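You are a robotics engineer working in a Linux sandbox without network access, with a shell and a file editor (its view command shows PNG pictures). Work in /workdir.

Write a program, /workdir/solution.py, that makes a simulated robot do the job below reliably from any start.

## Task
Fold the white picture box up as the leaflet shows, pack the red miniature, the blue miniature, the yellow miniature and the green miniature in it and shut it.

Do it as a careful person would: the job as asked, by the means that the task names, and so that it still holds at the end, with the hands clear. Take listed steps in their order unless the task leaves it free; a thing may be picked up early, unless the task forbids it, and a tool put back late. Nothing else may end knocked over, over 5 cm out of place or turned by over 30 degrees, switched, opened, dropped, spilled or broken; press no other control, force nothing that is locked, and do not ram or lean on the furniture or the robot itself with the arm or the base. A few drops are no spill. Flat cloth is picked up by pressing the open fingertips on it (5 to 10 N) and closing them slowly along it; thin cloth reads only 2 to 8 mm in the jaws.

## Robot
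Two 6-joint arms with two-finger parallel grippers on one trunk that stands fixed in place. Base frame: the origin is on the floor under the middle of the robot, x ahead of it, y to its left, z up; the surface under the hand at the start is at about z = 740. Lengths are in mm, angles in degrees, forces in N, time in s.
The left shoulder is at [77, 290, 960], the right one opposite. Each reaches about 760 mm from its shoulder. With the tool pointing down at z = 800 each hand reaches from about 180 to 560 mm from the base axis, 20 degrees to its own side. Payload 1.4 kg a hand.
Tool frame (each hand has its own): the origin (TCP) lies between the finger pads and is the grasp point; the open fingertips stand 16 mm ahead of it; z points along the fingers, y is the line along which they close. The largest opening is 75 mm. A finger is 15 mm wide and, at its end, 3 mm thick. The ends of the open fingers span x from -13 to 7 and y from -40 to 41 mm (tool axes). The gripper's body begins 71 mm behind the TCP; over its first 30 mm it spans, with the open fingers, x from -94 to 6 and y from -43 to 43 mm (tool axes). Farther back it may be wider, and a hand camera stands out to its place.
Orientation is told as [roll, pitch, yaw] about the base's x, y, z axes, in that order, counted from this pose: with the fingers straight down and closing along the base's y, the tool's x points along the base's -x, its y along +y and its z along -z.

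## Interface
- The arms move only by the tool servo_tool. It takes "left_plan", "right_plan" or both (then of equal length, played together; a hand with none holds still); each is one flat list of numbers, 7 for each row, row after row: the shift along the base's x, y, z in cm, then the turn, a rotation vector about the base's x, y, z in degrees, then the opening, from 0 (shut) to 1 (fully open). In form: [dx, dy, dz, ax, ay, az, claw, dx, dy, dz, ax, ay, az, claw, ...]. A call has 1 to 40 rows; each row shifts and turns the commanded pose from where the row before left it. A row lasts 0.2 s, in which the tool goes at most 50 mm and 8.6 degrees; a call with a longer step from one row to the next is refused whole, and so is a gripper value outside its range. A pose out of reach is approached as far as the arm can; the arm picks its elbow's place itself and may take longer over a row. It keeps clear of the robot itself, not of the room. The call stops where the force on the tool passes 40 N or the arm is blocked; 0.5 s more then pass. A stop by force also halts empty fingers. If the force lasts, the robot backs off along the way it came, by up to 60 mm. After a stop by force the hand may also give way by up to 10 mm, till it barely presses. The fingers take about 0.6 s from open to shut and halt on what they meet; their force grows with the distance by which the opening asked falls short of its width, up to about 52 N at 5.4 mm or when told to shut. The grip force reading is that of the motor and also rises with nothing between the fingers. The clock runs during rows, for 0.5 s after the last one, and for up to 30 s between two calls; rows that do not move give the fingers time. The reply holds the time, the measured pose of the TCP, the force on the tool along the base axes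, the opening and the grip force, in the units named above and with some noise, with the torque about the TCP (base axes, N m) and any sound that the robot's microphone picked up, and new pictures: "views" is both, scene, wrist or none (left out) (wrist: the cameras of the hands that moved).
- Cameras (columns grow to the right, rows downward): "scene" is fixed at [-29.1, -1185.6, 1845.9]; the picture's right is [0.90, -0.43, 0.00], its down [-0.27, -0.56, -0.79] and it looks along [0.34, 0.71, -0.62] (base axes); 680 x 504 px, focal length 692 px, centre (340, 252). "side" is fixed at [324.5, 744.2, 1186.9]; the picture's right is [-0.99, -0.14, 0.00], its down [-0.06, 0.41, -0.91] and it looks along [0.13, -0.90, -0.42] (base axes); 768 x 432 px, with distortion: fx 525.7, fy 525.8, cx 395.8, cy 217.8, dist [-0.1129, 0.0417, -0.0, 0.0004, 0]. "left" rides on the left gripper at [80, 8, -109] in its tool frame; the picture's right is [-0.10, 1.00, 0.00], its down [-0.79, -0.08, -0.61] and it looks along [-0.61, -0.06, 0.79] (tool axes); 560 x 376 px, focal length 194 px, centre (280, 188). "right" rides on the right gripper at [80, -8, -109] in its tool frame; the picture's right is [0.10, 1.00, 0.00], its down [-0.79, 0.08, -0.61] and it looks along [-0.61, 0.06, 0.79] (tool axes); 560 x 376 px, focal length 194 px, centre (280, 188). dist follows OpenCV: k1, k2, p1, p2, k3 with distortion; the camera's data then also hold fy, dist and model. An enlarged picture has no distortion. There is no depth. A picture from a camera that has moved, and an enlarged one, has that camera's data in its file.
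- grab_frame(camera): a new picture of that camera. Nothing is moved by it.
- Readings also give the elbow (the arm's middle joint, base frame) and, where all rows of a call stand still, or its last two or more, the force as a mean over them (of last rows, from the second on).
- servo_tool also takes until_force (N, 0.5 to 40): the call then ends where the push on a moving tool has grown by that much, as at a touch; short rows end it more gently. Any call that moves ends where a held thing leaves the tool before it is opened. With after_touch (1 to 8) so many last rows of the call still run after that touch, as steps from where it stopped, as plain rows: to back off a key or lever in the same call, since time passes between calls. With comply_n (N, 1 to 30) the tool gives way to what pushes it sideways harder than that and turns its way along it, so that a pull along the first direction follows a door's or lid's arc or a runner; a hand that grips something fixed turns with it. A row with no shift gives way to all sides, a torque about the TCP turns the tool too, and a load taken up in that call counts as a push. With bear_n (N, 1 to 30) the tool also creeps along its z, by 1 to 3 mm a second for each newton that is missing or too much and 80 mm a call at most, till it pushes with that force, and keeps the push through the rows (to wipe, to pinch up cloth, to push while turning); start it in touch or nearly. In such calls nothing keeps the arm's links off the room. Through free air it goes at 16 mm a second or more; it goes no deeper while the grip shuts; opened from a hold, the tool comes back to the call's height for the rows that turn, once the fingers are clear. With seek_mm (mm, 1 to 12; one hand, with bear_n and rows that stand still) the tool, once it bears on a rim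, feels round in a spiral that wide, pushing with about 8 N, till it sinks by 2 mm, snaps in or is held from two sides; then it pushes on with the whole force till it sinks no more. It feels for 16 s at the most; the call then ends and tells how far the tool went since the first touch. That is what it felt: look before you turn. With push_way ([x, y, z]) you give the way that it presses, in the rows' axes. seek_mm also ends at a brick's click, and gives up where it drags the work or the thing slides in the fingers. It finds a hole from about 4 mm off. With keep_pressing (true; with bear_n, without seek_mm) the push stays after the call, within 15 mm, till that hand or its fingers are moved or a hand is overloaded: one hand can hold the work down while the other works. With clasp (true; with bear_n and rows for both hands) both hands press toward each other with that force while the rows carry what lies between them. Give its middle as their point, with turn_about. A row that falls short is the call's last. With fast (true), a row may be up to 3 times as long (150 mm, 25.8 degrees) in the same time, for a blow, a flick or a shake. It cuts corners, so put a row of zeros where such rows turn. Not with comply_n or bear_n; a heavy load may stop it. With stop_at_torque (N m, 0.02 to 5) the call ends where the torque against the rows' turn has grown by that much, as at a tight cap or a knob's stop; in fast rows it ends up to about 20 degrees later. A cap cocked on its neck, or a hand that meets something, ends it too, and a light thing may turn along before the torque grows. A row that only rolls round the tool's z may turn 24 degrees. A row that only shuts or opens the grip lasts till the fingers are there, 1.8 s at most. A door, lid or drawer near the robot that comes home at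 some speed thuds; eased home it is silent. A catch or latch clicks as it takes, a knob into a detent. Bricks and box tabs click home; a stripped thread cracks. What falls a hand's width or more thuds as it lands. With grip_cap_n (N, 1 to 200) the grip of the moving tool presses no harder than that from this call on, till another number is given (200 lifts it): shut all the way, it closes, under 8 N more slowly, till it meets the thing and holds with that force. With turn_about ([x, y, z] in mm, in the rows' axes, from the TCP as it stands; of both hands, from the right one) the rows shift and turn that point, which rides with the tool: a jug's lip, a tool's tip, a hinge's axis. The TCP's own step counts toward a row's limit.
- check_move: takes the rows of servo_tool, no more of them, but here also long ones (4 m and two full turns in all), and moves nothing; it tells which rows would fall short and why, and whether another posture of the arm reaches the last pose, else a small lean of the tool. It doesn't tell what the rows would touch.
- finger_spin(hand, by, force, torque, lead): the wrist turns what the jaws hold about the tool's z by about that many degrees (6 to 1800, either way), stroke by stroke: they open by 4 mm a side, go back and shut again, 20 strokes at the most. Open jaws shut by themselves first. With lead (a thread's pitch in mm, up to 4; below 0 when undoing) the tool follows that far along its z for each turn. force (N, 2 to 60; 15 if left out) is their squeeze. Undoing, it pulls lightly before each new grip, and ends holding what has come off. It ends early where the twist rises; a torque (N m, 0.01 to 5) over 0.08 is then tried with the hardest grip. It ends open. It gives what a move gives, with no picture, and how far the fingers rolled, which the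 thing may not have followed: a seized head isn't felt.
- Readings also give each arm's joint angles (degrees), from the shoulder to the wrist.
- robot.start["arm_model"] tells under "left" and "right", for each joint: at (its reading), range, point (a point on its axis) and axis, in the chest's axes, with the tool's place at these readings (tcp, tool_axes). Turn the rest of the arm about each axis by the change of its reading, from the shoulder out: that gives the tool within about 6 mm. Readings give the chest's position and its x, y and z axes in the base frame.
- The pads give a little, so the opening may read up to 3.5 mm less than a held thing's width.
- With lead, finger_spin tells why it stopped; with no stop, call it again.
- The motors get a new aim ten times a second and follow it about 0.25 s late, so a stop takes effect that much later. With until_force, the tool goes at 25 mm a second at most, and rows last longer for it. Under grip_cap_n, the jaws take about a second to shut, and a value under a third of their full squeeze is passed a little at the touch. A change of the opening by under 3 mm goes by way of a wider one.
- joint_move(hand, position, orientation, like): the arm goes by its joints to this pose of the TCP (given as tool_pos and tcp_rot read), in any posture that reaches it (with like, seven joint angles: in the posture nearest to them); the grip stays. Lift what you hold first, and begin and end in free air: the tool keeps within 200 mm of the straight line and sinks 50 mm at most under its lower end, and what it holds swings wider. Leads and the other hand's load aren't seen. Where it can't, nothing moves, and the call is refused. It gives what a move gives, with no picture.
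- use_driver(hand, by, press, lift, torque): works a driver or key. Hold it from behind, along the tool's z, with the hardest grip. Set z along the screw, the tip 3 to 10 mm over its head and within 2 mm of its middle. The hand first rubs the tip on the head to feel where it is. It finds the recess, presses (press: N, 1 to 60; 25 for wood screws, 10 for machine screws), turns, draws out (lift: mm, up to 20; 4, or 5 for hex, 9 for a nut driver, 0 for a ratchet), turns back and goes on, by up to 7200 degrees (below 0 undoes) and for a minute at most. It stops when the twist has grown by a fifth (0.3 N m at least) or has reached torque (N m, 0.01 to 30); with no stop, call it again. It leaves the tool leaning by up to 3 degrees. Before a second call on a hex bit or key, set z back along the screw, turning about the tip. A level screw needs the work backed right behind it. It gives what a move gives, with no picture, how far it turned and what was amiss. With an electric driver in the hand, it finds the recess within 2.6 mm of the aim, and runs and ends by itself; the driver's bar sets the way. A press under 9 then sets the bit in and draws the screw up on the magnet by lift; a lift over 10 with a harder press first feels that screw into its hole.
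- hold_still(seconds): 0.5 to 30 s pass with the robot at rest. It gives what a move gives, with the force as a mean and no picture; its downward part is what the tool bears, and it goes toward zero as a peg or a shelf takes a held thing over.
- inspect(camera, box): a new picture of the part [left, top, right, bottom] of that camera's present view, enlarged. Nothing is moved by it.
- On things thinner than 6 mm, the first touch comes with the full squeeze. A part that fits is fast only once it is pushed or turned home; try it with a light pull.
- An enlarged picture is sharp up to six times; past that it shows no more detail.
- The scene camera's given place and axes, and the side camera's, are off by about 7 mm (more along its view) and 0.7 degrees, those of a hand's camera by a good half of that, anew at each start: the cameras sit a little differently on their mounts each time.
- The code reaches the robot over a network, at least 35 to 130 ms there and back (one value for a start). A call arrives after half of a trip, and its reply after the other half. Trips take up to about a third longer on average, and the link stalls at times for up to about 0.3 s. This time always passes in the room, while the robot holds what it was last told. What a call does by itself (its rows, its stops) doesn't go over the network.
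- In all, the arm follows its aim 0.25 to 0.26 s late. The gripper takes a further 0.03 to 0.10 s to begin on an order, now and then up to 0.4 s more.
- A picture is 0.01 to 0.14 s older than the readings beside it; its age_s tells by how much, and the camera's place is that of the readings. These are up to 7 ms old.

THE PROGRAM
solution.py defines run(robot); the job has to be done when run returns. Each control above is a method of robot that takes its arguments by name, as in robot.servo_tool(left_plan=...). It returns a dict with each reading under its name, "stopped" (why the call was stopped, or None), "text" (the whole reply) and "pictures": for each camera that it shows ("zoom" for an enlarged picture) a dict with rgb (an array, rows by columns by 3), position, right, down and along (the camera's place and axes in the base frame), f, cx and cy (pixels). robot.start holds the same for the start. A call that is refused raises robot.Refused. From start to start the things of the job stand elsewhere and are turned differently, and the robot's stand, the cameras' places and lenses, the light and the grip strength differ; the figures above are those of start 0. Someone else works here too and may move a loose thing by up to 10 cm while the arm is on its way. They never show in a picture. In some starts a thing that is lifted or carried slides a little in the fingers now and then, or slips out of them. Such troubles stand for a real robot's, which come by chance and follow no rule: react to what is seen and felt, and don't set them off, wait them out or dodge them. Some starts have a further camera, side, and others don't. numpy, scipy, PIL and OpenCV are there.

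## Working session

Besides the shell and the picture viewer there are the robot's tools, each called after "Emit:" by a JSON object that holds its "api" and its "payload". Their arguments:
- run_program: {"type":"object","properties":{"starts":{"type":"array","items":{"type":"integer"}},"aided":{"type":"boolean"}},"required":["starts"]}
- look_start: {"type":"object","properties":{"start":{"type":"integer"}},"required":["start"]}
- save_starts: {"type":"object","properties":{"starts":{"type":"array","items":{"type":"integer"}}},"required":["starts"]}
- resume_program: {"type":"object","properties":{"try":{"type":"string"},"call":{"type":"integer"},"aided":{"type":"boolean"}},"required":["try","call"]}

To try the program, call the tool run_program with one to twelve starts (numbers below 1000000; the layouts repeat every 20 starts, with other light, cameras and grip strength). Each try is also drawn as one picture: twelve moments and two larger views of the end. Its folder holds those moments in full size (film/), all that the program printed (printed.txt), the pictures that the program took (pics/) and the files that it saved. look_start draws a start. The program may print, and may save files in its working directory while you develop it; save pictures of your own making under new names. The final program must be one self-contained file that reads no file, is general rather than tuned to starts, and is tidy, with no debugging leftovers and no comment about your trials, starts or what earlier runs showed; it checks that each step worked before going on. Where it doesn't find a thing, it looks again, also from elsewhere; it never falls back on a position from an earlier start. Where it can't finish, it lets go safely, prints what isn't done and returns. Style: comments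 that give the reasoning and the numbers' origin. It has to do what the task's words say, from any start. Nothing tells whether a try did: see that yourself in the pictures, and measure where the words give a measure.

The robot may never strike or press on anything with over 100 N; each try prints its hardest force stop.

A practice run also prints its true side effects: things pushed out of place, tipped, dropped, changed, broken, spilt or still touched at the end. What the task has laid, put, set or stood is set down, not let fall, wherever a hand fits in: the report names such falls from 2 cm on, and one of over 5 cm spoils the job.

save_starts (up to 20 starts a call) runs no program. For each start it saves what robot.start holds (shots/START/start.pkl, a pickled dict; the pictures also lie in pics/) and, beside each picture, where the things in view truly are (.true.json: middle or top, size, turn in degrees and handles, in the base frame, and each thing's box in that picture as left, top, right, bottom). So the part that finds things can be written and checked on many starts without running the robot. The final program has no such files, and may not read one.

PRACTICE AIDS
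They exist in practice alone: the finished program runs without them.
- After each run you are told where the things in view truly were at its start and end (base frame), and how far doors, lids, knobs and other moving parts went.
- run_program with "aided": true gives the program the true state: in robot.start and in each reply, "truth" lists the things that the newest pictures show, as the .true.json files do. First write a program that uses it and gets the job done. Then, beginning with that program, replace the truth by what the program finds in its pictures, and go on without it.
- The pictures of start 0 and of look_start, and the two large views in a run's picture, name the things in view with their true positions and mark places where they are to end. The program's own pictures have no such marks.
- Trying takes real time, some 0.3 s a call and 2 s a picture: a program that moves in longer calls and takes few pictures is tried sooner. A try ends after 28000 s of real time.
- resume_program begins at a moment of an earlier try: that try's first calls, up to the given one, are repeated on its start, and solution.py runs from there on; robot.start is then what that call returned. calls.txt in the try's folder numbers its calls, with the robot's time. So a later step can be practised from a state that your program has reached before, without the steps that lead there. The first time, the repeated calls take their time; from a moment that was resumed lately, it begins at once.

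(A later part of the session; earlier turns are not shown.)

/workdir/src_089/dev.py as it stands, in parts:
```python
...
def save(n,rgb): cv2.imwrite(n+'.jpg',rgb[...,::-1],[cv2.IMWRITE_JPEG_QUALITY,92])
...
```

Emit:
{"api": "run_program", "payload": {"starts": [184,185,186,187,188,189,190,191]}}

```text
start 184: the program ran to its end; ended at 1079 s after 533 calls; force stops 0; side effects: none; picture: runs/090_start184/film.png
truly, at the start (base frame, mm): white picture box middle [328.0, 4.0, 741.0], turned 170.0 degrees; red miniature middle [573.0, -113.0, 754.0], turned 85.0 degrees; white picture box inside top [327.0, 3.0, 743.0], turned 170.0 degrees; blue miniature middle [585.0, -31.0, 754.0], turned 80.0 degrees; yellow miniature middle [596.0, 50.0, 754.0], turned 83.0 degrees; green miniature middle [607.0, 131.0, 754.0], turned 79.0 degrees; white picture box left lid wing middle [389.0, -239.0, 741.0], turned to 0.0 degrees (shut 90.0, open 0.0); white picture box lid middle [289.0, -220.0, 741.0], turned to 0.0 degrees (shut 90.0, open 0.0); white picture box back wall middle [308.0, -110.0, 741.0], turned to -0.0 degrees (shut 90.0, open 0.0); white picture box left back ear middle [417.0, -128.0, 741.0], turned to 0.0 degrees (shut 90.0, open 0.0); white picture box inner wall middle [355.0, 164.0, 741.0], turned to 0.0 degrees (shut 90.0, open 0.0); white picture box wall top middle [351.0, 142.0, 741.0], turned to 0.0 degrees (shut 90.0, open 0.0); white picture box right front ear middle [238.0, 139.0, 741.0], turned to 0.0 degrees (shut 90.0, open 0.0); white picture box front wall middle [347.0, 119.0, 741.0], turned to -0.0 degrees (shut 90.0, open 0.0); white picture box right lid wing middle [188.0, -205.0, 741.0],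 turned to 0.0 degrees (shut 90.0, open 0.0); white picture box lid flap middle [271.0, -325.0, 741.0], turned to 0.0 degrees (shut 90.0, open 0.0)
truly, at the end (base frame, mm): white picture box middle [379.0, 0.0, 741.0], turned 180.0 degrees; red miniature middle [416.0, -34.0, 751.0], turned 92.0 degrees; white picture box inside top [379.0, -2.0, 743.0], turned 180.0 degrees; blue miniature middle [339.0, -36.0, 751.0], turned 93.0 degrees; yellow miniature middle [417.0, 35.0, 751.0], turned 87.0 degrees; green miniature middle [337.0, 36.0, 751.0], turned 87.0 degrees; white picture box wall top middle [380.0, 94.0, 781.0], turned to 87.6 degrees (shut 90.0, open 0.0); white picture box inner wall middle [380.0, 90.0, 762.0], turned to 91.4 degrees (shut 90.0, open 0.0); white picture box front wall middle [380.0, 97.0, 761.0], turned to 89.2 degrees (shut 90.0, open 0.0); white picture box lid flap middle [380.0, 85.0, 759.0], turned to 84.4 degrees (shut 90.0, open 0.0); white picture box lid middle [379.0, -7.0, 777.0], turned to 95.1 degrees (shut 90.0, open 0.0); white picture box back wall middle [378.0, -97.0, 761.0], turned to 87.0 degrees (shut 90.0, open 0.0); white picture box right front ear middle [313.0, 94.0, 761.0], turned to 89.5 degrees (shut 90.0, open 0.0); white picture box left front ear middle [448.0, 93.0, 761.0], turned to 89.5 degrees (shut 90.0, open 0.0); white picture box right back ear middle [309.0, -93.0, 761.0], turned to 89.6 degrees (shut 90.0, open 0.0); white picture box left back ear middle [448.0, -94.0, 761.0], turned to 89.6 degrees (shut 90.0, open 0.0)
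truly, parts that move: white picture box left lid wing turns from 90 (shut) to 0 (open) degrees: 0 at the start, -0.4 to 147.8 on the way, 87.8 at the end; white picture box lid turns from 90 (shut) to 0 (open) degrees: 0 at the start, -0.4 to 95.1 on the way, 95.1 at the end; white picture box back wall turns from 90 (shut) to 0 (open) degrees: -0 at the start, -1.3 to 90.6 on the way, 87 at the end; white picture box left back ear turns from 90 (shut) to 0 (open) degrees: 0 at the start, -8.7 to 148.1 on the way, 89.6 at the end; white picture box inner wall turns from 90 (shut) to 0 (open) degrees: 0 at the start, 0 to 109.8 on the way, 91.4 at the end; white picture box wall top turns from 90 (shut) to 0 (open) degrees: 0 at the start, -0.5 to 97.8 on the way, 87.6 at the end; white picture box right front ear turns from 90 (shut) to 0 (open) degrees: 0 at the start, -3.8 to 149.6 on the way, 89.5 at the end; white picture box front wall turns from 90 (shut) to 0 (open) degrees: -0 at the start, -0.2 to 90.8 on the way, 89.2 at the end
The box is folded, packed and shut.

start 185: the program ran to its end; ended at 864 s after 400 calls; force stops 0; side effects: none; picture: runs/090_start185/film.png
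truly, at the start (base frame, mm): white picture box middle [312.0, 2.0, 741.0], turned -174.0 degrees; red miniature middle [540.0, 29.0, 754.0], turned -92.0 degrees; white picture box inside top [312.0, 1.0, 743.0], turned -174.0 degrees; blue miniature middle [533.0, -53.0, 754.0], turned -97.0 degrees; yellow miniature middle [526.0, -135.0, 754.0], turned -94.0 degrees; green miniature middle [519.0, -216.0, 754.0], turned -98.0 degrees; white picture box lid middle [336.0, -224.0, 741.0], turned to 0.0 degrees (shut 90.0, open 0.0); white picture box front wall middle [299.0, 118.0, 741.0], turned to -0.0 degrees (shut 90.0, open 0.0); white picture box wall top middle [297.0, 141.0, 741.0], turned to 0.0 degrees (shut 90.0, open 0.0); white picture box left lid wing middle [438.0, -215.0, 741.0], turned to 0.0 degrees (shut 90.0, open 0.0); white picture box inner wall middle [294.0, 163.0, 741.0], turned to 0.0 degrees (shut 90.0, open 0.0); white picture box left front ear middle [409.0, 131.0, 741.0], turned to 0.0 degrees (shut 90.0, open 0.0); white picture box lid flap middle [348.0, -330.0, 741.0], turned to 0.0 degrees (shut 90.0, open 0.0); white picture box left side middle [422.0, 14.0, 741.0], turned to 0.0 degrees (shut 90.0, open 0.0); white picture box back wall middle [324.0, -113.0, 741.0], turned to -0.0 degrees (shut 90.0, open 0.0); white picture box right lid wing middle [235.0, -237.0, 741.0], turned to 0.0 degrees (shut 90.0, open 0.0)
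truly, at the end (base frame, mm): white picture box middle [367.0, -4.0, 741.0], turned 179.0 degrees; red miniature middle [403.0, -37.0, 751.0], turned -91.0 degrees; white picture box inside top [367.0, -6.0, 743.0], turned 179.0 degrees; blue miniature middle [326.0, -35.0, 751.0], turned -91.0 degrees; yellow miniature middle [404.0, 29.0, 751.0], turned -90.0 degrees; green miniature middle [327.0, 28.0, 751.0], turned -91.0 degrees; white picture box wall top middle [368.0, 89.0, 781.0], turned to 87.9 degrees (shut 90.0, open 0.0); white picture box inner wall middle [368.0, 85.0, 762.0], turned to 91.0 degrees (shut 90.0, open 0.0); white picture box front wall middle [368.0, 93.0, 761.0], turned to 89.2 degrees (shut 90.0, open 0.0); white picture box lid flap middle [368.0, 81.0, 759.0], turned to 84.3 degrees (shut 90.0, open 0.0); white picture box back wall middle [366.0, -102.0, 761.0], turned to 86.9 degrees (shut 90.0, open 0.0); white picture box left front ear middle [435.0, 88.0, 761.0], turned to 89.5 degrees (shut 90.0, open 0.0); white picture box lid middle [367.0, -11.0, 777.0], turned to 95.1 degrees (shut 90.0, open 0.0); white picture box right front ear middle [300.0, 90.0, 761.0], turned to 89.5 degrees (shut 90.0, open 0.0); white picture box left back ear middle [435.0, -98.0, 761.0], turned to 89.4 degrees (shut 90.0, open 0.0); white picture box right back ear middle [297.0, -97.0, 761.0], turned to 89.4 degrees (shut 90.0, open 0.0)
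truly, parts that move: white picture box lid turns from 90 (shut) to 0 (open) degrees: 0 at the start, -1.6 to 95.2 on the way, 95.1 at the end; white picture box front wall turns from 90 (shut) to 0 (open) degrees: -0 at the start, -0.1 to 90.8 on the way, 89.2 at the end; white picture box wall top turns from 90 (shut) to 0 (open) degrees: 0 at the start, -0.6 to 98 on the way, 87.9 at the end; white picture box left lid wing turns from 90 (shut) to 0 (open) degrees: 0 at the start, 0 to 147.9 on the way, 87.2 at the end; white picture box inner wall turns from 90 (shut) to 0 (open) degrees: 0 at the start, 0 to 109.8 on the way, 91 at the end; white picture box left front ear turns from 90 (shut) to 0 (open) degrees: 0 at the start, -10.7 to 147.3 on the way, 89.5 at the end; white picture box lid flap turns from 90 (shut) to 0 (open) degrees: 0 at the start, -14.6 to 111.8 on the way, 84.3 at the end; white picture box left side turns from 90 (shut) to 0 (open) degrees: 0 at the start, 0 to 139.4 on the way, 89.5 at the end
The box is folded, packed and shut.

start 186: the program ran to its end; ended at 949 s after 466 calls; force stops 0; side effects: none; picture: runs/090_start186/film.png
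truly, at the start (base frame, mm): white picture box middle [389.0, -27.0, 741.0], turned 176.0 degrees; red miniature middle [576.0, 225.0, 754.0], turned -88.0 degrees; white picture box inside top [389.0, -28.0, 743.0], turned 176.0 degrees; blue miniature middle [575.0, 143.0, 754.0], turned -93.0 degrees; yellow miniature middle [573.0, 61.0, 754.0], turned -90.0 degrees; green miniature middle [572.0, -21.0, 754.0], turned -94.0 degrees; white picture box inner wall middle [399.0, 135.0, 741.0], turned to 0.0 degrees (shut 90.0, open 0.0); white picture box wall top middle [398.0, 112.0, 741.0], turned to 0.0 degrees (shut 90.0, open 0.0); white picture box right front ear middle [286.0, 98.0, 741.0], turned to 0.0 degrees (shut 90.0, open 0.0); white picture box front wall middle [396.0, 89.0, 741.0], turned to -0.0 degrees (shut 90.0, open 0.0); white picture box right side middle [278.0, -20.0, 741.0], turned to 0.0 degrees (shut 90.0, open 0.0); white picture box right back ear middle [271.0, -135.0, 741.0], turned to 0.0 degrees (shut 90.0, open 0.0); white picture box left front ear middle [507.0, 83.0, 741.0], turned to 0.0 degrees (shut 90.0, open 0.0); white picture box back wall middle [382.0, -143.0, 741.0], turned to -0.0 degrees (shut 90.0, open 0.0); white picture box right lid wing middle [273.0, -250.0, 741.0], turned to 0.0 degrees (shut 90.0, open 0.0); drying board middle [574.0, 102.0, 743.0], turned -91.0 degrees
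truly, at the end (base frame, mm): white picture box middle [383.0, 37.0, 741.0], turned 178.0 degrees; red miniature middle [419.0, 6.0, 751.0], turned -92.0 degrees; white picture box inside top [383.0, 35.0, 743.0], turned 178.0 degrees; blue miniature middle [342.0, 1.0, 751.0], turned -89.0 degrees; yellow miniature middle [419.0, 69.0, 751.0], turned -91.0 degrees; green miniature middle [341.0, 62.0, 751.0], turned -90.0 degrees; white picture box wall top middle [386.0, 130.0, 781.0], turned to 87.4 degrees (shut 90.0, open 0.0); white picture box inner wall middle [386.0, 127.0, 762.0], turned to 91.5 degrees (shut 90.0, open 0.0); white picture box front wall middle [386.0, 134.0, 761.0], turned to 89.2 degrees (shut 90.0, open 0.0); white picture box lid flap middle [386.0, 122.0, 759.0], turned to 84.4 degrees (shut 90.0, open 0.0); white picture box back wall middle [381.0, -61.0, 761.0], turned to 87.0 degrees (shut 90.0, open 0.0); white picture box right front ear middle [318.0, 132.0, 761.0], turned to 89.5 degrees (shut 90.0, open 0.0); white picture box lid middle [383.0, 30.0, 777.0], turned to 95.0 degrees (shut 90.0, open 0.0); white picture box left front ear middle [453.0, 128.0, 761.0], turned to 89.5 degrees (shut 90.0, open 0.0); white picture box right back ear middle [311.0, -55.0, 761.0], turned to 89.6 degrees (shut 90.0, open 0.0); white picture box left back ear middle [450.0, -58.0, 761.0], turned to 89.5 degrees (shut 90.0, open 0.0)
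truly, parts that move: white picture box inner wall turns from 90 (shut) to 0 (open) degrees: 0 at the start, 0 to 109.4 on the way, 91.5 at the end; white picture box wall top turns from 90 (shut) to 0 (open) degrees: 0 at the start, -0.4 to 98.1 on the way, 87.4 at the end; white picture box right front ear turns from 90 (shut) to 0 (open) degrees: 0 at the start, -0.3 to 153.4 on the way, 89.5 at the end; white picture box front wall turns from 90 (shut) to 0 (open) degrees: -0 at the start, -0.2 to 91.1 on the way, 89.2 at the end; white picture box right side turns from 90 (shut) to 0 (open) degrees: 0 at the start, 0 to 133.7 on the way, 89.5 at the end; white picture box right back ear turns from 90 (shut) to 0 (open) degrees: 0 at the start, 0 to 153.3 on the way, 89.6 at the end; white picture box left front ear turns from 90 (shut) to 0 (open) degrees: 0 at the start, -10.6 to 147.1 on the way, 89.5 at the end; white picture box back wall turns from 90 (shut) to 0 (open) degrees: -0 at the start, -1.2 to 90.7 on the way, 87 at the end
The box is folded, packed and shut.

start 187: the program ran to its end; ended at 864 s after 380 calls; force stops 0; side effects: none; picture: runs/090_start187/film.png
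truly, at the start (base frame, mm): white picture box middle [286.0, -27.0, 741.0], turned 175.0 degrees; red miniature middle [535.0, -43.0, 754.0], turned 85.0 degrees; white picture box inside top [286.0, -28.0, 743.0], turned 175.0 degrees; blue miniature middle [546.0, 39.0, 754.0], turned 80.0 degrees; yellow miniature middle [557.0, 120.0, 754.0], turned 83.0 degrees; green miniature middle [568.0, 201.0, 754.0], turned 79.0 degrees; white picture box inner wall middle [300.0, 134.0, 741.0], turned to 0.0 degrees (shut 90.0, open 0.0); white picture box back wall middle [275.0, -143.0, 741.0], turned to -0.0 degrees (shut 90.0, open 0.0); white picture box left side middle [396.0, -37.0, 741.0], turned to 0.0 degrees (shut 90.0, open 0.0); white picture box wall top middle [298.0, 112.0, 741.0], turned to 0.0 degrees (shut 90.0, open 0.0); white picture box left back ear middle [386.0, -152.0, 741.0], turned to 0.0 degrees (shut 90.0, open 0.0); white picture box front wall middle [296.0, 89.0, 741.0], turned to -0.0 degrees (shut 90.0, open 0.0); white picture box left front ear middle [407.0, 80.0, 741.0], turned to 0.0 degrees (shut 90.0, open 0.0); white picture box right side middle [175.0, -17.0, 741.0], turned to 0.0 degrees (shut 90.0, open 0.0); white picture box right back ear middle [165.0, -132.0, 741.0], turned to 0.0 degrees (shut 90.0, open 0.0); white picture box lid middle [265.0, -253.0, 741.0], turned to 0.0 degrees (shut 90.0, open 0.0)
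truly, at the end (base frame, mm): white picture box middle [366.0, 52.0, 741.0], turned -178.0 degrees; red miniature middle [402.0, 17.0, 751.0], turned 94.0 degrees; white picture box inside top [366.0, 50.0, 743.0], turned -178.0 degrees; blue miniature middle [323.0, 20.0, 751.0], turned 91.0 degrees; yellow miniature middle [401.0, 88.0, 751.0], turned 91.0 degrees; green miniature middle [321.0, 84.0, 751.0], turned 90.0 degrees; white picture box wall top middle [363.0, 146.0, 781.0], turned to 88.1 degrees (shut 90.0, open 0.0); white picture box inner wall middle [363.0, 142.0, 762.0], turned to 90.8 degrees (shut 90.0, open 0.0); white picture box front wall middle [363.0, 149.0, 761.0], turned to 89.2 degrees (shut 90.0, open 0.0); white picture box lid flap middle [363.0, 137.0, 759.0], turned to 84.5 degrees (shut 90.0, open 0.0); white picture box back wall middle [368.0, -46.0, 761.0], turned to 87.0 degrees (shut 90.0, open 0.0); white picture box lid middle [366.0, 45.0, 777.0], turned to 95.0 degrees (shut 90.0, open 0.0); white picture box right front ear middle [295.0, 143.0, 761.0], turned to 89.5 degrees (shut 90.0, open 0.0); white picture box left front ear middle [430.0, 147.0, 761.0], turned to 89.5 degrees (shut 90.0, open 0.0); white picture box right back ear middle [299.0, -43.0, 761.0], turned to 89.6 degrees (shut 90.0, open 0.0); white picture box left back ear middle [437.0, -39.0, 761.0], turned to 89.6 degrees (shut 90.0, open 0.0)
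truly, parts that move: white picture box inner wall turns from 90 (shut) to 0 (open) degrees: 0 at the start, 0 to 106.4 on the way, 90.8 at the end; white picture box back wall turns from 90 (shut) to 0 (open) degrees: -0 at the start, -0.2 to 90.6 on the way, 87 at the end; white picture box left side turns from 90 (shut) to 0 (open) degrees: 0 at the start, 0 to 145.4 on the way, 89.5 at the end; white picture box wall top turns from 90 (shut) to 0 (open) degrees: 0 at the start, -0.5 to 97.8 on the way, 88.1 at the end; white picture box left back ear turns from 90 (shut) to 0 (open) degrees: 0 at the start, -22.5 to 148.5 on the way, 89.6 at the end; white picture box front wall turns from 90 (shut) to 0 (open) degrees: -0 at the start, -0.2 to 90.8 on the way, 89.2 at the end; white picture box left front ear turns from 90 (shut) to 0 (open) degrees: 0 at the start, -22 to 144.2 on the way, 89.5 at the end; white picture box right side turns from 90 (shut) to 0 (open) degrees: 0 at the start, 0 to 133.5 on the way, 89.4 at the end
The box is folded, packed and shut.

start 188: the program ran to its end; ended at 914 s after 425 calls; force stops 1, the hardest at 40 N; side effects: none; picture: runs/090_start188/film.png
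truly, at the start (base frame, mm): white picture box middle [324.0, 77.0, 741.0], turned 173.0 degrees; red miniature middle [538.0, 143.0, 754.0], turned -87.0 degrees; white picture box inside top [324.0, 76.0, 743.0], turned 173.0 degrees; blue miniature middle [538.0, 61.0, 754.0], turned -92.0 degrees; yellow miniature middle [538.0, -21.0, 754.0], turned -89.0 degrees; green miniature middle [538.0, -103.0, 754.0], turned -93.0 degrees; white picture box lid middle [298.0, -148.0, 741.0], turned to 0.0 degrees (shut 90.0, open 0.0); white picture box inner wall middle [344.0, 238.0, 741.0], turned to 0.0 degrees (shut 90.0, open 0.0); white picture box wall top middle [341.0, 215.0, 741.0], turned to 0.0 degrees (shut 90.0, open 0.0); white picture box front wall middle [338.0, 193.0, 741.0], turned to -0.0 degrees (shut 90.0, open 0.0); white picture box back wall middle [311.0, -38.0, 741.0], turned to -0.0 degrees (shut 90.0, open 0.0); white picture box left front ear middle [448.0, 181.0, 741.0], turned to 0.0 degrees (shut 90.0, open 0.0); white picture box left lid wing middle [398.0, -163.0, 741.0], turned to 0.0 degrees (shut 90.0, open 0.0); white picture box right lid wing middle [196.0, -139.0, 741.0], turned to 0.0 degrees (shut 90.0, open 0.0); white picture box left back ear middle [421.0, -51.0, 741.0], turned to 0.0 degrees (shut 90.0, open 0.0); white picture box lid flap middle [285.0, -254.0, 741.0], turned to 0.0 degrees (shut 90.0, open 0.0)
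truly, at the end (base frame, mm): white picture box middle [367.0, 9.0, 741.0], turned 180.0 degrees; red miniature middle [405.0, -26.0, 751.0], turned -86.0 degrees; white picture box inside top [367.0, 8.0, 743.0], turned 180.0 degrees; blue miniature middle [324.0, -26.0, 751.0], turned -91.0 degrees; yellow miniature middle [404.0, 36.0, 751.0], turned -88.0 degrees; green miniature middle [328.0, 38.0, 751.0], turned -90.0 degrees; white picture box wall top middle [367.0, 103.0, 781.0], turned to 88.0 degrees (shut 90.0, open 0.0); white picture box inner wall middle [367.0, 99.0, 762.0], turned to 91.0 degrees (shut 90.0, open 0.0); white picture box front wall middle [367.0, 106.0, 761.0], turned to 89.2 degrees (shut 90.0, open 0.0); white picture box lid flap middle [367.0, 94.0, 759.0], turned to 84.5 degrees (shut 90.0, open 0.0); white picture box lid middle [367.0, 2.0, 777.0], turned to 95.0 degrees (shut 90.0, open 0.0); white picture box back wall middle [366.0, -88.0, 761.0], turned to 87.1 degrees (shut 90.0, open 0.0); white picture box right front ear middle [300.0, 103.0, 761.0], turned to 89.5 degrees (shut 90.0, open 0.0); white picture box left front ear middle [435.0, 102.0, 761.0], turned to 89.5 degrees (shut 90.0, open 0.0); white picture box right back ear middle [297.0, -84.0, 761.0], turned to 89.8 degrees (shut 90.0, open 0.0); white picture box left back ear middle [435.0, -85.0, 761.0], turned to 89.3 degrees (shut 90.0, open 0.0)
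truly, parts that move: white picture box lid turns from 90 (shut) to 0 (open) degrees: 0 at the start, -1 to 95.1 on the way, 95 at the end; white picture box inner wall turns from 90 (shut) to 0 (open) degrees: 0 at the start, 0 to 110 on the way, 91 at the end; white picture box wall top turns from 90 (shut) to 0 (open) degrees: 0 at the start, -0.1 to 98 on the way, 88 at the end; white picture box front wall turns from 90 (shut) to 0 (open) degrees: -0 at the start, -0.2 to 90.8 on the way, 89.2 at the end; white picture box back wall turns from 90 (shut) to 0 (open) degrees: -0 at the start, -0.4 to 90.7 on the way, 87.1 at the end; white picture box left front ear turns from 90 (shut) to 0 (open) degrees: 0 at the start, -10.7 to 147.7 on the way, 89.5 at the end; white picture box left lid wing turns from 90 (shut) to 0 (open) degrees: 0 at the start, -1.6 to 146.4 on the way, 87.3 at the end; white picture box right lid wing turns from 90 (shut) to 0 (open) degrees: 0 at the start, 0 to 149 on the way, 87.9 at the end
The box is folded, packed and shut.

start 189: the program ran to its end; ended at 913 s after 435 calls; force stops 1, the hardest at 40 N; side effects: none; picture: runs/090_start189/film.png
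truly, at the start (base frame, mm): white picture box middle [303.0, 6.0, 741.0], turned 178.0 degrees; red miniature middle [537.0, 141.0, 754.0], turned -91.0 degrees; white picture box inside top [303.0, 4.0, 743.0], turned 178.0 degrees; blue miniature middle [532.0, 59.0, 754.0], turned -96.0 degrees; yellow miniature middle [526.0, -22.0, 754.0], turned -93.0 degrees; green miniature middle [521.0, -104.0, 754.0], turned -97.0 degrees; white picture box back wall middle [299.0, -110.0, 741.0], turned to -0.0 degrees (shut 90.0, open 0.0); white picture box inner wall middle [308.0, 167.0, 741.0], turned to 0.0 degrees (shut 90.0, open 0.0); white picture box wall top middle [307.0, 145.0, 741.0], turned to 0.0 degrees (shut 90.0, open 0.0); white picture box front wall middle [306.0, 122.0, 741.0], turned to -0.0 degrees (shut 90.0, open 0.0); white picture box lid middle [296.0, -221.0, 741.0], turned to 0.0 degrees (shut 90.0, open 0.0); white picture box left front ear middle [417.0, 120.0, 741.0], turned to 0.0 degrees (shut 90.0, open 0.0); white picture box left back ear middle [410.0, -113.0, 741.0], turned to 0.0 degrees (shut 90.0, open 0.0); white picture box right back ear middle [188.0, -106.0, 741.0], turned to 0.0 degrees (shut 90.0, open 0.0); white picture box left lid wing middle [398.0, -227.0, 741.0], turned to 0.0 degrees (shut 90.0, open 0.0); white picture box right lid wing middle [194.0, -221.0, 741.0], turned to 0.0 degrees (shut 90.0, open 0.0)
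truly, at the end (base frame, mm): white picture box middle [365.0, 5.0, 741.0], turned 180.0 degrees; red miniature middle [403.0, -28.0, 751.0], turned -89.0 degrees; white picture box inside top [365.0, 3.0, 743.0], turned 180.0 degrees; blue miniature middle [325.0, -26.0, 751.0], turned -91.0 degrees; yellow miniature middle [403.0, 34.0, 751.0], turned -89.0 degrees; green miniature middle [328.0, 36.0, 751.0], turned -91.0 degrees; white picture box wall top middle [366.0, 98.0, 781.0], turned to 88.3 degrees (shut 90.0, open 0.0); white picture box inner wall middle [365.0, 94.0, 762.0], turned to 90.7 degrees (shut 90.0, open 0.0); white picture box front wall middle [366.0, 102.0, 761.0], turned to 89.2 degrees (shut 90.0, open 0.0); white picture box lid flap middle [365.0, 90.0, 759.0], turned to 85.2 degrees (shut 90.0, open 0.0); white picture box back wall middle [364.0, -93.0, 761.0], turned to 87.7 degrees (shut 90.0, open 0.0); white picture box lid middle [365.0, -2.0, 777.0], turned to 94.4 degrees (shut 90.0, open 0.0); white picture box left front ear middle [433.0, 98.0, 761.0], turned to 89.5 degrees (shut 90.0, open 0.0); white picture box right front ear middle [298.0, 99.0, 761.0], turned to 89.5 degrees (shut 90.0, open 0.0); white picture box left back ear middle [433.0, -89.0, 761.0], turned to 90.5 degrees (shut 90.0, open 0.0); white picture box right back ear middle [294.0, -88.0, 761.0], turned to 90.5 degrees (shut 90.0, open 0.0)
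truly, parts that move: white picture box back wall turns from 90 (shut) to 0 (open) degrees: -0 at the start, -0.3 to 90.7 on the way, 87.7 at the end; white picture box inner wall turns from 90 (shut) to 0 (open) degrees: 0 at the start, 0 to 111.3 on the way, 90.7 at the end; white picture box wall top turns from 90 (shut) to 0 (open) degrees: 0 at the start, -0.1 to 97.7 on the way, 88.3 at the end; white picture box front wall turns from 90 (shut) to 0 (open) degrees: -0 at the start, -1.7 to 90.7 on the way, 89.2 at the end; white picture box lid turns from 90 (shut) to 0 (open) degrees: 0 at the start, -2 to 94.4 on the way, 94.4 at the end; white picture box left front ear turns from 90 (shut) to 0 (open) degrees: 0 at the start, -21.3 to 147.2 on the way, 89.5 at the end; white picture box left back ear turns from 90 (shut) to 0 (open) degrees: 0 at the start, -21.8 to 147.1 on the way, 90.5 at the end; white picture box right back ear turns from 90 (shut) to 0 (open) degrees: 0 at the start, -4.1 to 152.7 on the way, 90.5 at the end
The box is folded, packed and shut.

start 190: the program ran to its end; ended at 934 s after 427 calls; force stops 0; side effects: none; picture: runs/090_start190/film.png
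truly, at the start (base frame, mm): white picture box middle [325.0, 48.0, 741.0], turned -176.0 degrees; red miniature middle [558.0, -174.0, 754.0], turned 102.0 degrees; white picture box inside top [325.0, 46.0, 743.0], turned -176.0 degrees; blue miniature middle [546.0, -93.0, 754.0], turned 97.0 degrees; yellow miniature middle [534.0, -12.0, 754.0], turned 100.0 degrees; green miniature middle [522.0, 69.0, 754.0], turned 96.0 degrees; white picture box front wall middle [316.0, 164.0, 741.0], turned to -0.0 degrees (shut 90.0, open 0.0); white picture box wall top middle [314.0, 186.0, 741.0], turned to 0.0 degrees (shut 90.0, open 0.0); white picture box inner wall middle [312.0, 209.0, 741.0], turned to 0.0 degrees (shut 90.0, open 0.0); white picture box right front ear middle [205.0, 156.0, 741.0], turned to 0.0 degrees (shut 90.0, open 0.0); white picture box left front ear middle [426.0, 173.0, 741.0], turned to 0.0 degrees (shut 90.0, open 0.0); white picture box right side middle [214.0, 39.0, 741.0], turned to 0.0 degrees (shut 90.0, open 0.0); white picture box left side middle [435.0, 56.0, 741.0], turned to 0.0 degrees (shut 90.0, open 0.0); white picture box back wall middle [334.0, -68.0, 741.0], turned to -0.0 degrees (shut 90.0, open 0.0); white picture box right back ear middle [223.0, -76.0, 741.0], turned to 0.0 degrees (shut 90.0, open 0.0); white picture box left back ear middle [444.0, -59.0, 741.0], turned to 0.0 degrees (shut 90.0, open 0.0)
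truly, at the end (base frame, mm): white picture box middle [374.0, 3.0, 741.0], turned -179.0 degrees; red miniature middle [409.0, -28.0, 751.0], turned 91.0 degrees; white picture box inside top [374.0, 1.0, 743.0], turned -179.0 degrees; blue miniature middle [331.0, -29.0, 751.0], turned 91.0 degrees; yellow miniature middle [409.0, 36.0, 751.0], turned 92.0 degrees; green miniature middle [330.0, 38.0, 751.0], turned 91.0 degrees; white picture box wall top middle [372.0, 96.0, 781.0], turned to 87.2 degrees (shut 90.0, open 0.0); white picture box inner wall middle [372.0, 93.0, 762.0], turned to 91.7 degrees (shut 90.0, open 0.0); white picture box front wall middle [372.0, 100.0, 761.0], turned to 89.2 degrees (shut 90.0, open 0.0); white picture box lid flap middle [372.0, 88.0, 759.0], turned to 84.5 degrees (shut 90.0, open 0.0); white picture box back wall middle [376.0, -95.0, 761.0], turned to 87.0 degrees (shut 90.0, open 0.0); white picture box lid middle [374.0, -4.0, 777.0], turned to 95.0 degrees (shut 90.0, open 0.0); white picture box right front ear middle [305.0, 95.0, 761.0], turned to 89.5 degrees (shut 90.0, open 0.0); white picture box left front ear middle [440.0, 98.0, 761.0], turned to 89.5 degrees (shut 90.0, open 0.0); white picture box right back ear middle [306.0, -92.0, 761.0], turned to 89.6 degrees (shut 90.0, open 0.0); white picture box left back ear middle [445.0, -89.0, 761.0], turned to 89.6 degrees (shut 90.0, open 0.0)
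truly, parts that move: white picture box front wall turns from 90 (shut) to 0 (open) degrees: -0 at the start, -0.2 to 90.8 on the way, 89.2 at the end; white picture box wall top turns from 90 (shut) to 0 (open) degrees: 0 at the start, -0.3 to 97 on the way, 87.2 at the end; white picture box inner wall turns from 90 (shut) to 0 (open) degrees: 0 at the start, 0 to 109.6 on the way, 91.7 at the end; white picture box right front ear turns from 90 (shut) to 0 (open) degrees: 0 at the start, -1.7 to 152 on the way, 89.5 at the end; white picture box left front ear turns from 90 (shut) to 0 (open) degrees: 0 at the start, -9.9 to 147.1 on the way, 89.5 at the end; white picture box right side turns from 90 (shut) to 0 (open) degrees: 0 at the start, 0 to 135.1 on the way, 89.5 at the end; white picture box left side turns from 90 (shut) to 0 (open) degrees: 0 at the start, 0 to 139 on the way, 89.5 at the end; white picture box back wall turns from 90 (shut) to 0 (open) degrees: -0 at the start, -0.4 to 90.6 on the way, 87 at the end
The box is folded, packed and shut.

start 191: the program ran to its end; ended at 929 s after 438 calls; force stops 0; side effects: none; picture: runs/090_start191/film.png
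truly, at the start (base frame, mm): white picture box middle [357.0, 63.0, 741.0], turned -174.0 degrees; red miniature middle [579.0, 160.0, 754.0], turned -89.0 degrees; white picture box inside top [357.0, 61.0, 743.0], turned -174.0 degrees; blue miniature middle [576.0, 78.0, 754.0], turned -94.0 degrees; yellow miniature middle [574.0, -4.0, 754.0], turned -91.0 degrees; green miniature middle [571.0, -86.0, 754.0], turned -95.0 degrees; white picture box right back ear middle [260.0, -64.0, 741.0], turned to 0.0 degrees (shut 90.0, open 0.0); white picture box right lid wing middle [281.0, -177.0, 741.0], turned to 0.0 degrees (shut 90.0, open 0.0); white picture box back wall middle [370.0, -53.0, 741.0], turned to -0.0 degrees (shut 90.0, open 0.0); white picture box lid middle [382.0, -163.0, 741.0], turned to 0.0 degrees (shut 90.0, open 0.0); white picture box front wall middle [344.0, 179.0, 741.0], turned to -0.0 degrees (shut 90.0, open 0.0); white picture box wall top middle [342.0, 201.0, 741.0], turned to 0.0 degrees (shut 90.0, open 0.0); white picture box right front ear middle [234.0, 167.0, 741.0], turned to 0.0 degrees (shut 90.0, open 0.0); white picture box inner wall middle [339.0, 224.0, 741.0], turned to 0.0 degrees (shut 90.0, open 0.0); white picture box right side middle [247.0, 51.0, 741.0], turned to 0.0 degrees (shut 90.0, open 0.0); white picture box left lid wing middle [484.0, -154.0, 741.0], turned to 0.0 degrees (shut 90.0, open 0.0)
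truly, at the end (base frame, mm): white picture box middle [386.0, 26.0, 741.0], turned 178.0 degrees; red miniature middle [422.0, -6.0, 751.0], turned -92.0 degrees; white picture box inside top [386.0, 24.0, 743.0], turned 178.0 degrees; blue miniature middle [342.0, -10.0, 751.0], turned -91.0 degrees; yellow miniature middle [427.0, 59.0, 751.0], turned -96.0 degrees; green miniature middle [348.0, 53.0, 751.0], turned -90.0 degrees; white picture box wall top middle [390.0, 119.0, 781.0], turned to 87.0 degrees (shut 90.0, open 0.0); white picture box inner wall middle [390.0, 115.0, 762.0], turned to 91.9 degrees (shut 90.0, open 0.0); white picture box front wall middle [390.0, 122.0, 761.0], turned to 89.2 degrees (shut 90.0, open 0.0); white picture box lid flap middle [390.0, 111.0, 759.0], turned to 84.5 degrees (shut 90.0, open 0.0); white picture box back wall middle [382.0, -72.0, 761.0], turned to 87.0 degrees (shut 90.0, open 0.0); white picture box lid middle [386.0, 19.0, 777.0], turned to 95.0 degrees (shut 90.0, open 0.0); white picture box right front ear middle [323.0, 122.0, 761.0], turned to 89.5 degrees (shut 90.0, open 0.0); white picture box left front ear middle [458.0, 116.0, 761.0], turned to 89.5 degrees (shut 90.0, open 0.0); white picture box right back ear middle [313.0, -65.0, 761.0], turned to 89.7 degrees (shut 90.0, open 0.0); white picture box left back ear middle [452.0, -71.0, 761.0], turned to 89.6 degrees (shut 90.0, open 0.0)
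truly, parts that move: white picture box right back ear turns from 90 (shut) to 0 (open) degrees: 0 at the start, -3.6 to 154.6 on the way, 89.7 at the end; white picture box right lid wing turns from 90 (shut) to 0 (open) degrees: 0 at the start, 0 to 149.2 on the way, 88.3 at the end; white picture box back wall turns from 90 (shut) to 0 (open) degrees: -0 at the start, -0.7 to 90.7 on the way, 87 at the end; white picture box lid turns from 90 (shut) to 0 (open) degrees: 0 at the start, -0.3 to 95.1 on the way, 95 at the end; white picture box front wall turns from 90 (shut) to 0 (open) degrees: -0 at the start, -0.2 to 90.9 on the way, 89.2 at the end; white picture box wall top turns from 90 (shut) to 0 (open) degrees: 0 at the start, -0.4 to 97.8 on the way, 87 at the end; white picture box right front ear turns from 90 (shut) to 0 (open) degrees: 0 at the start, -3.4 to 152.2 on the way, 89.5 at the end; white picture box inner wall turns from 90 (shut) to 0 (open) degrees: 0 at the start, 0 to 109.5 on the way, 91.9 at the end
The box is folded, packed and shut.
```

```bash
cd /workdir && cmp solution.py runs/090_start184/solution.py && cmp solution.py runs/089_start172/solution.py && echo SAME; ls runs | tail -12; ls runs/090_start184; ls runs/090_start184/film | tail -5; ls runs/090_start184/pics | tail -8; for s in 184 185 186 187 188 189 190 191; do echo "== $s"; tail -3 runs/090_start$s/printed.txt; done
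```

```text
SAME
089_start180
089_start181
089_start182
089_start183
090_start184
090_start185
090_start186
090_start187
090_start188
090_start189
090_start190
090_start191
calls.txt
film
film.png
pics
printed.txt
solution.py
07_543s.png
08_679s.png
09_808s.png
10_953s.png
11_1079s.png
577_left.json
577_left.png
578_right.json
578_right.png
590_left.json
590_left.png
591_right.json
591_right.png
== 184
The box is folded, packed and shut.
== 185
The box is folded, packed and shut.
== 186
The box is folded, packed and shut.
== 187
The box is folded, packed and shut.
== 188
The box is folded, packed and shut.
== 189
The box is folded, packed and shut.
== 190
The box is folded, packed and shut.
== 191
The box is folded, packed and shut.
```

```bash
cd /workdir && python3 - <<'E'
import glob
from PIL import Image, ImageDraw
ims=[]
for s in range(184,192):
    f=sorted(glob.glob(f'runs/090_start{s}/pics/*_left.png'))[-1]
    im=Image.open(f).convert('RGB').resize((560,376))
    ImageDraw.Draw(im).text((5,5),f'{s} {f.split("/")[-1]}',fill=(255,0,0))
    ims.append(im)
M=Image.new('RGB',(560*3,376*3))
for i,im in enumerate(ims): M.paste(im,((i%3)*560,(i//3)*376))
M.save('/tmp/end_090.png')
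E
```

```text
(no output)
```

View /tmp/end_090.png

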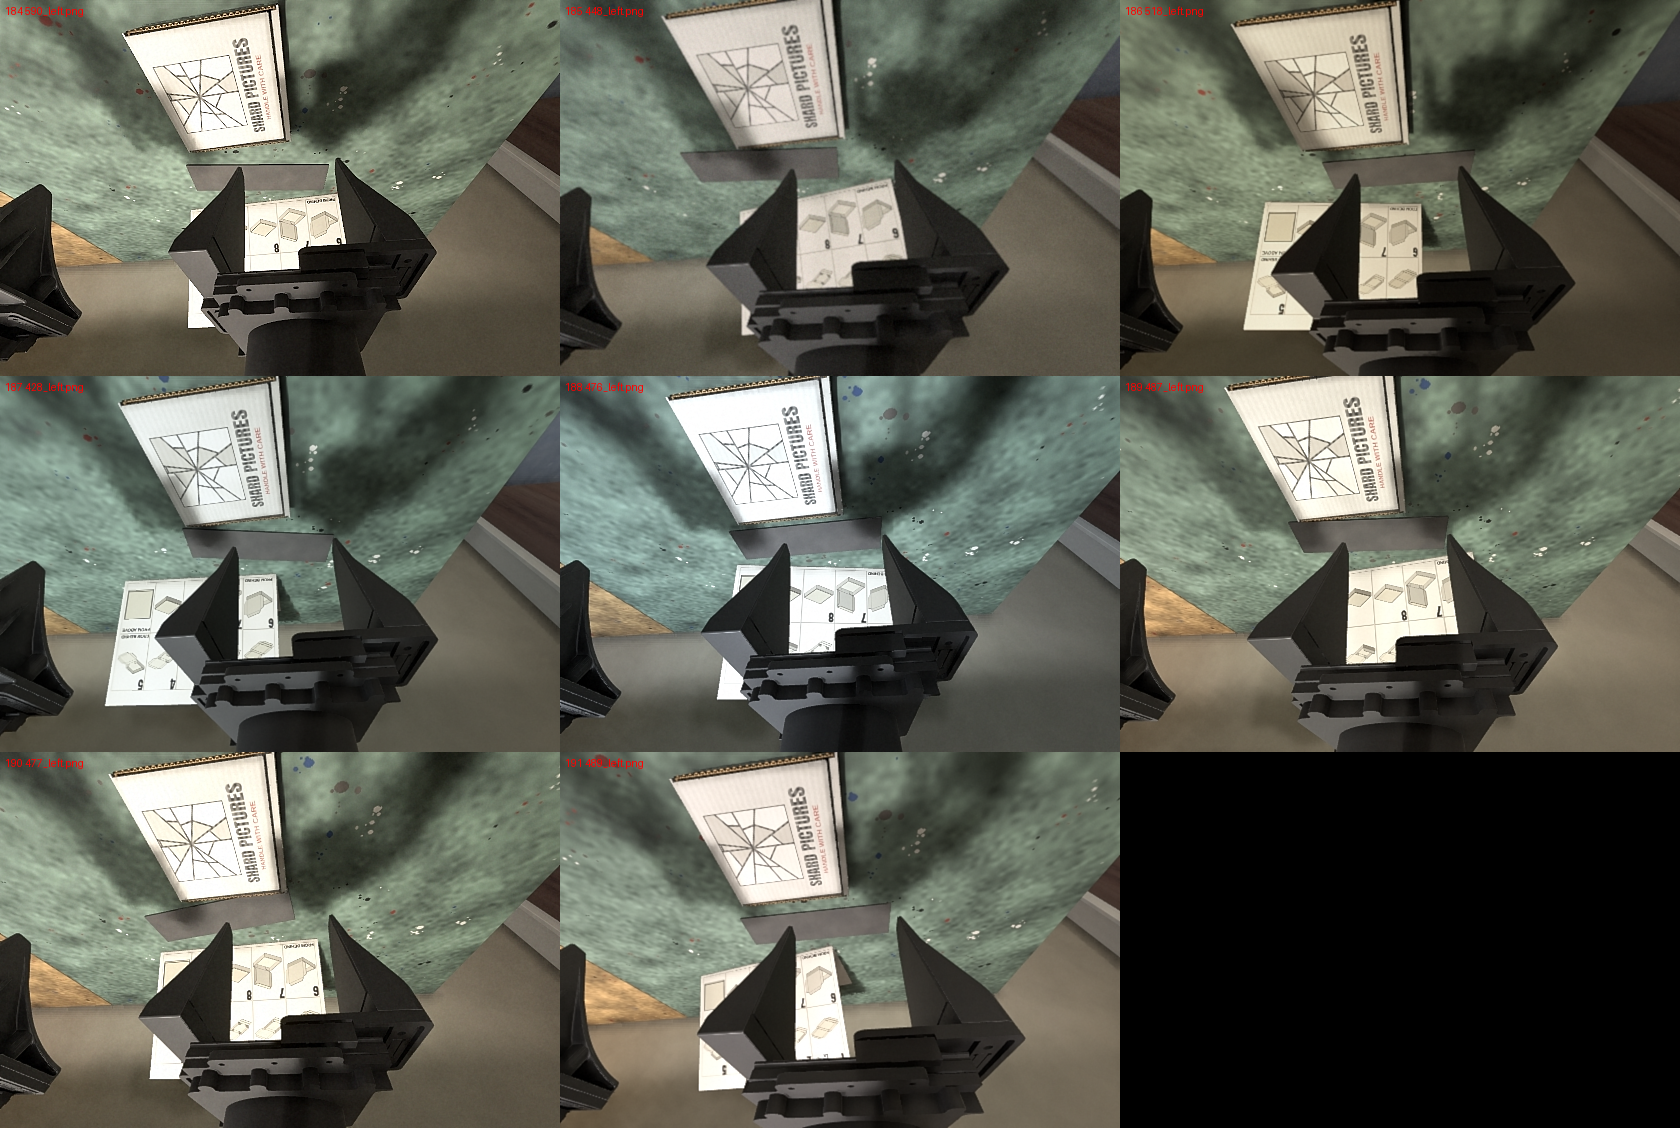

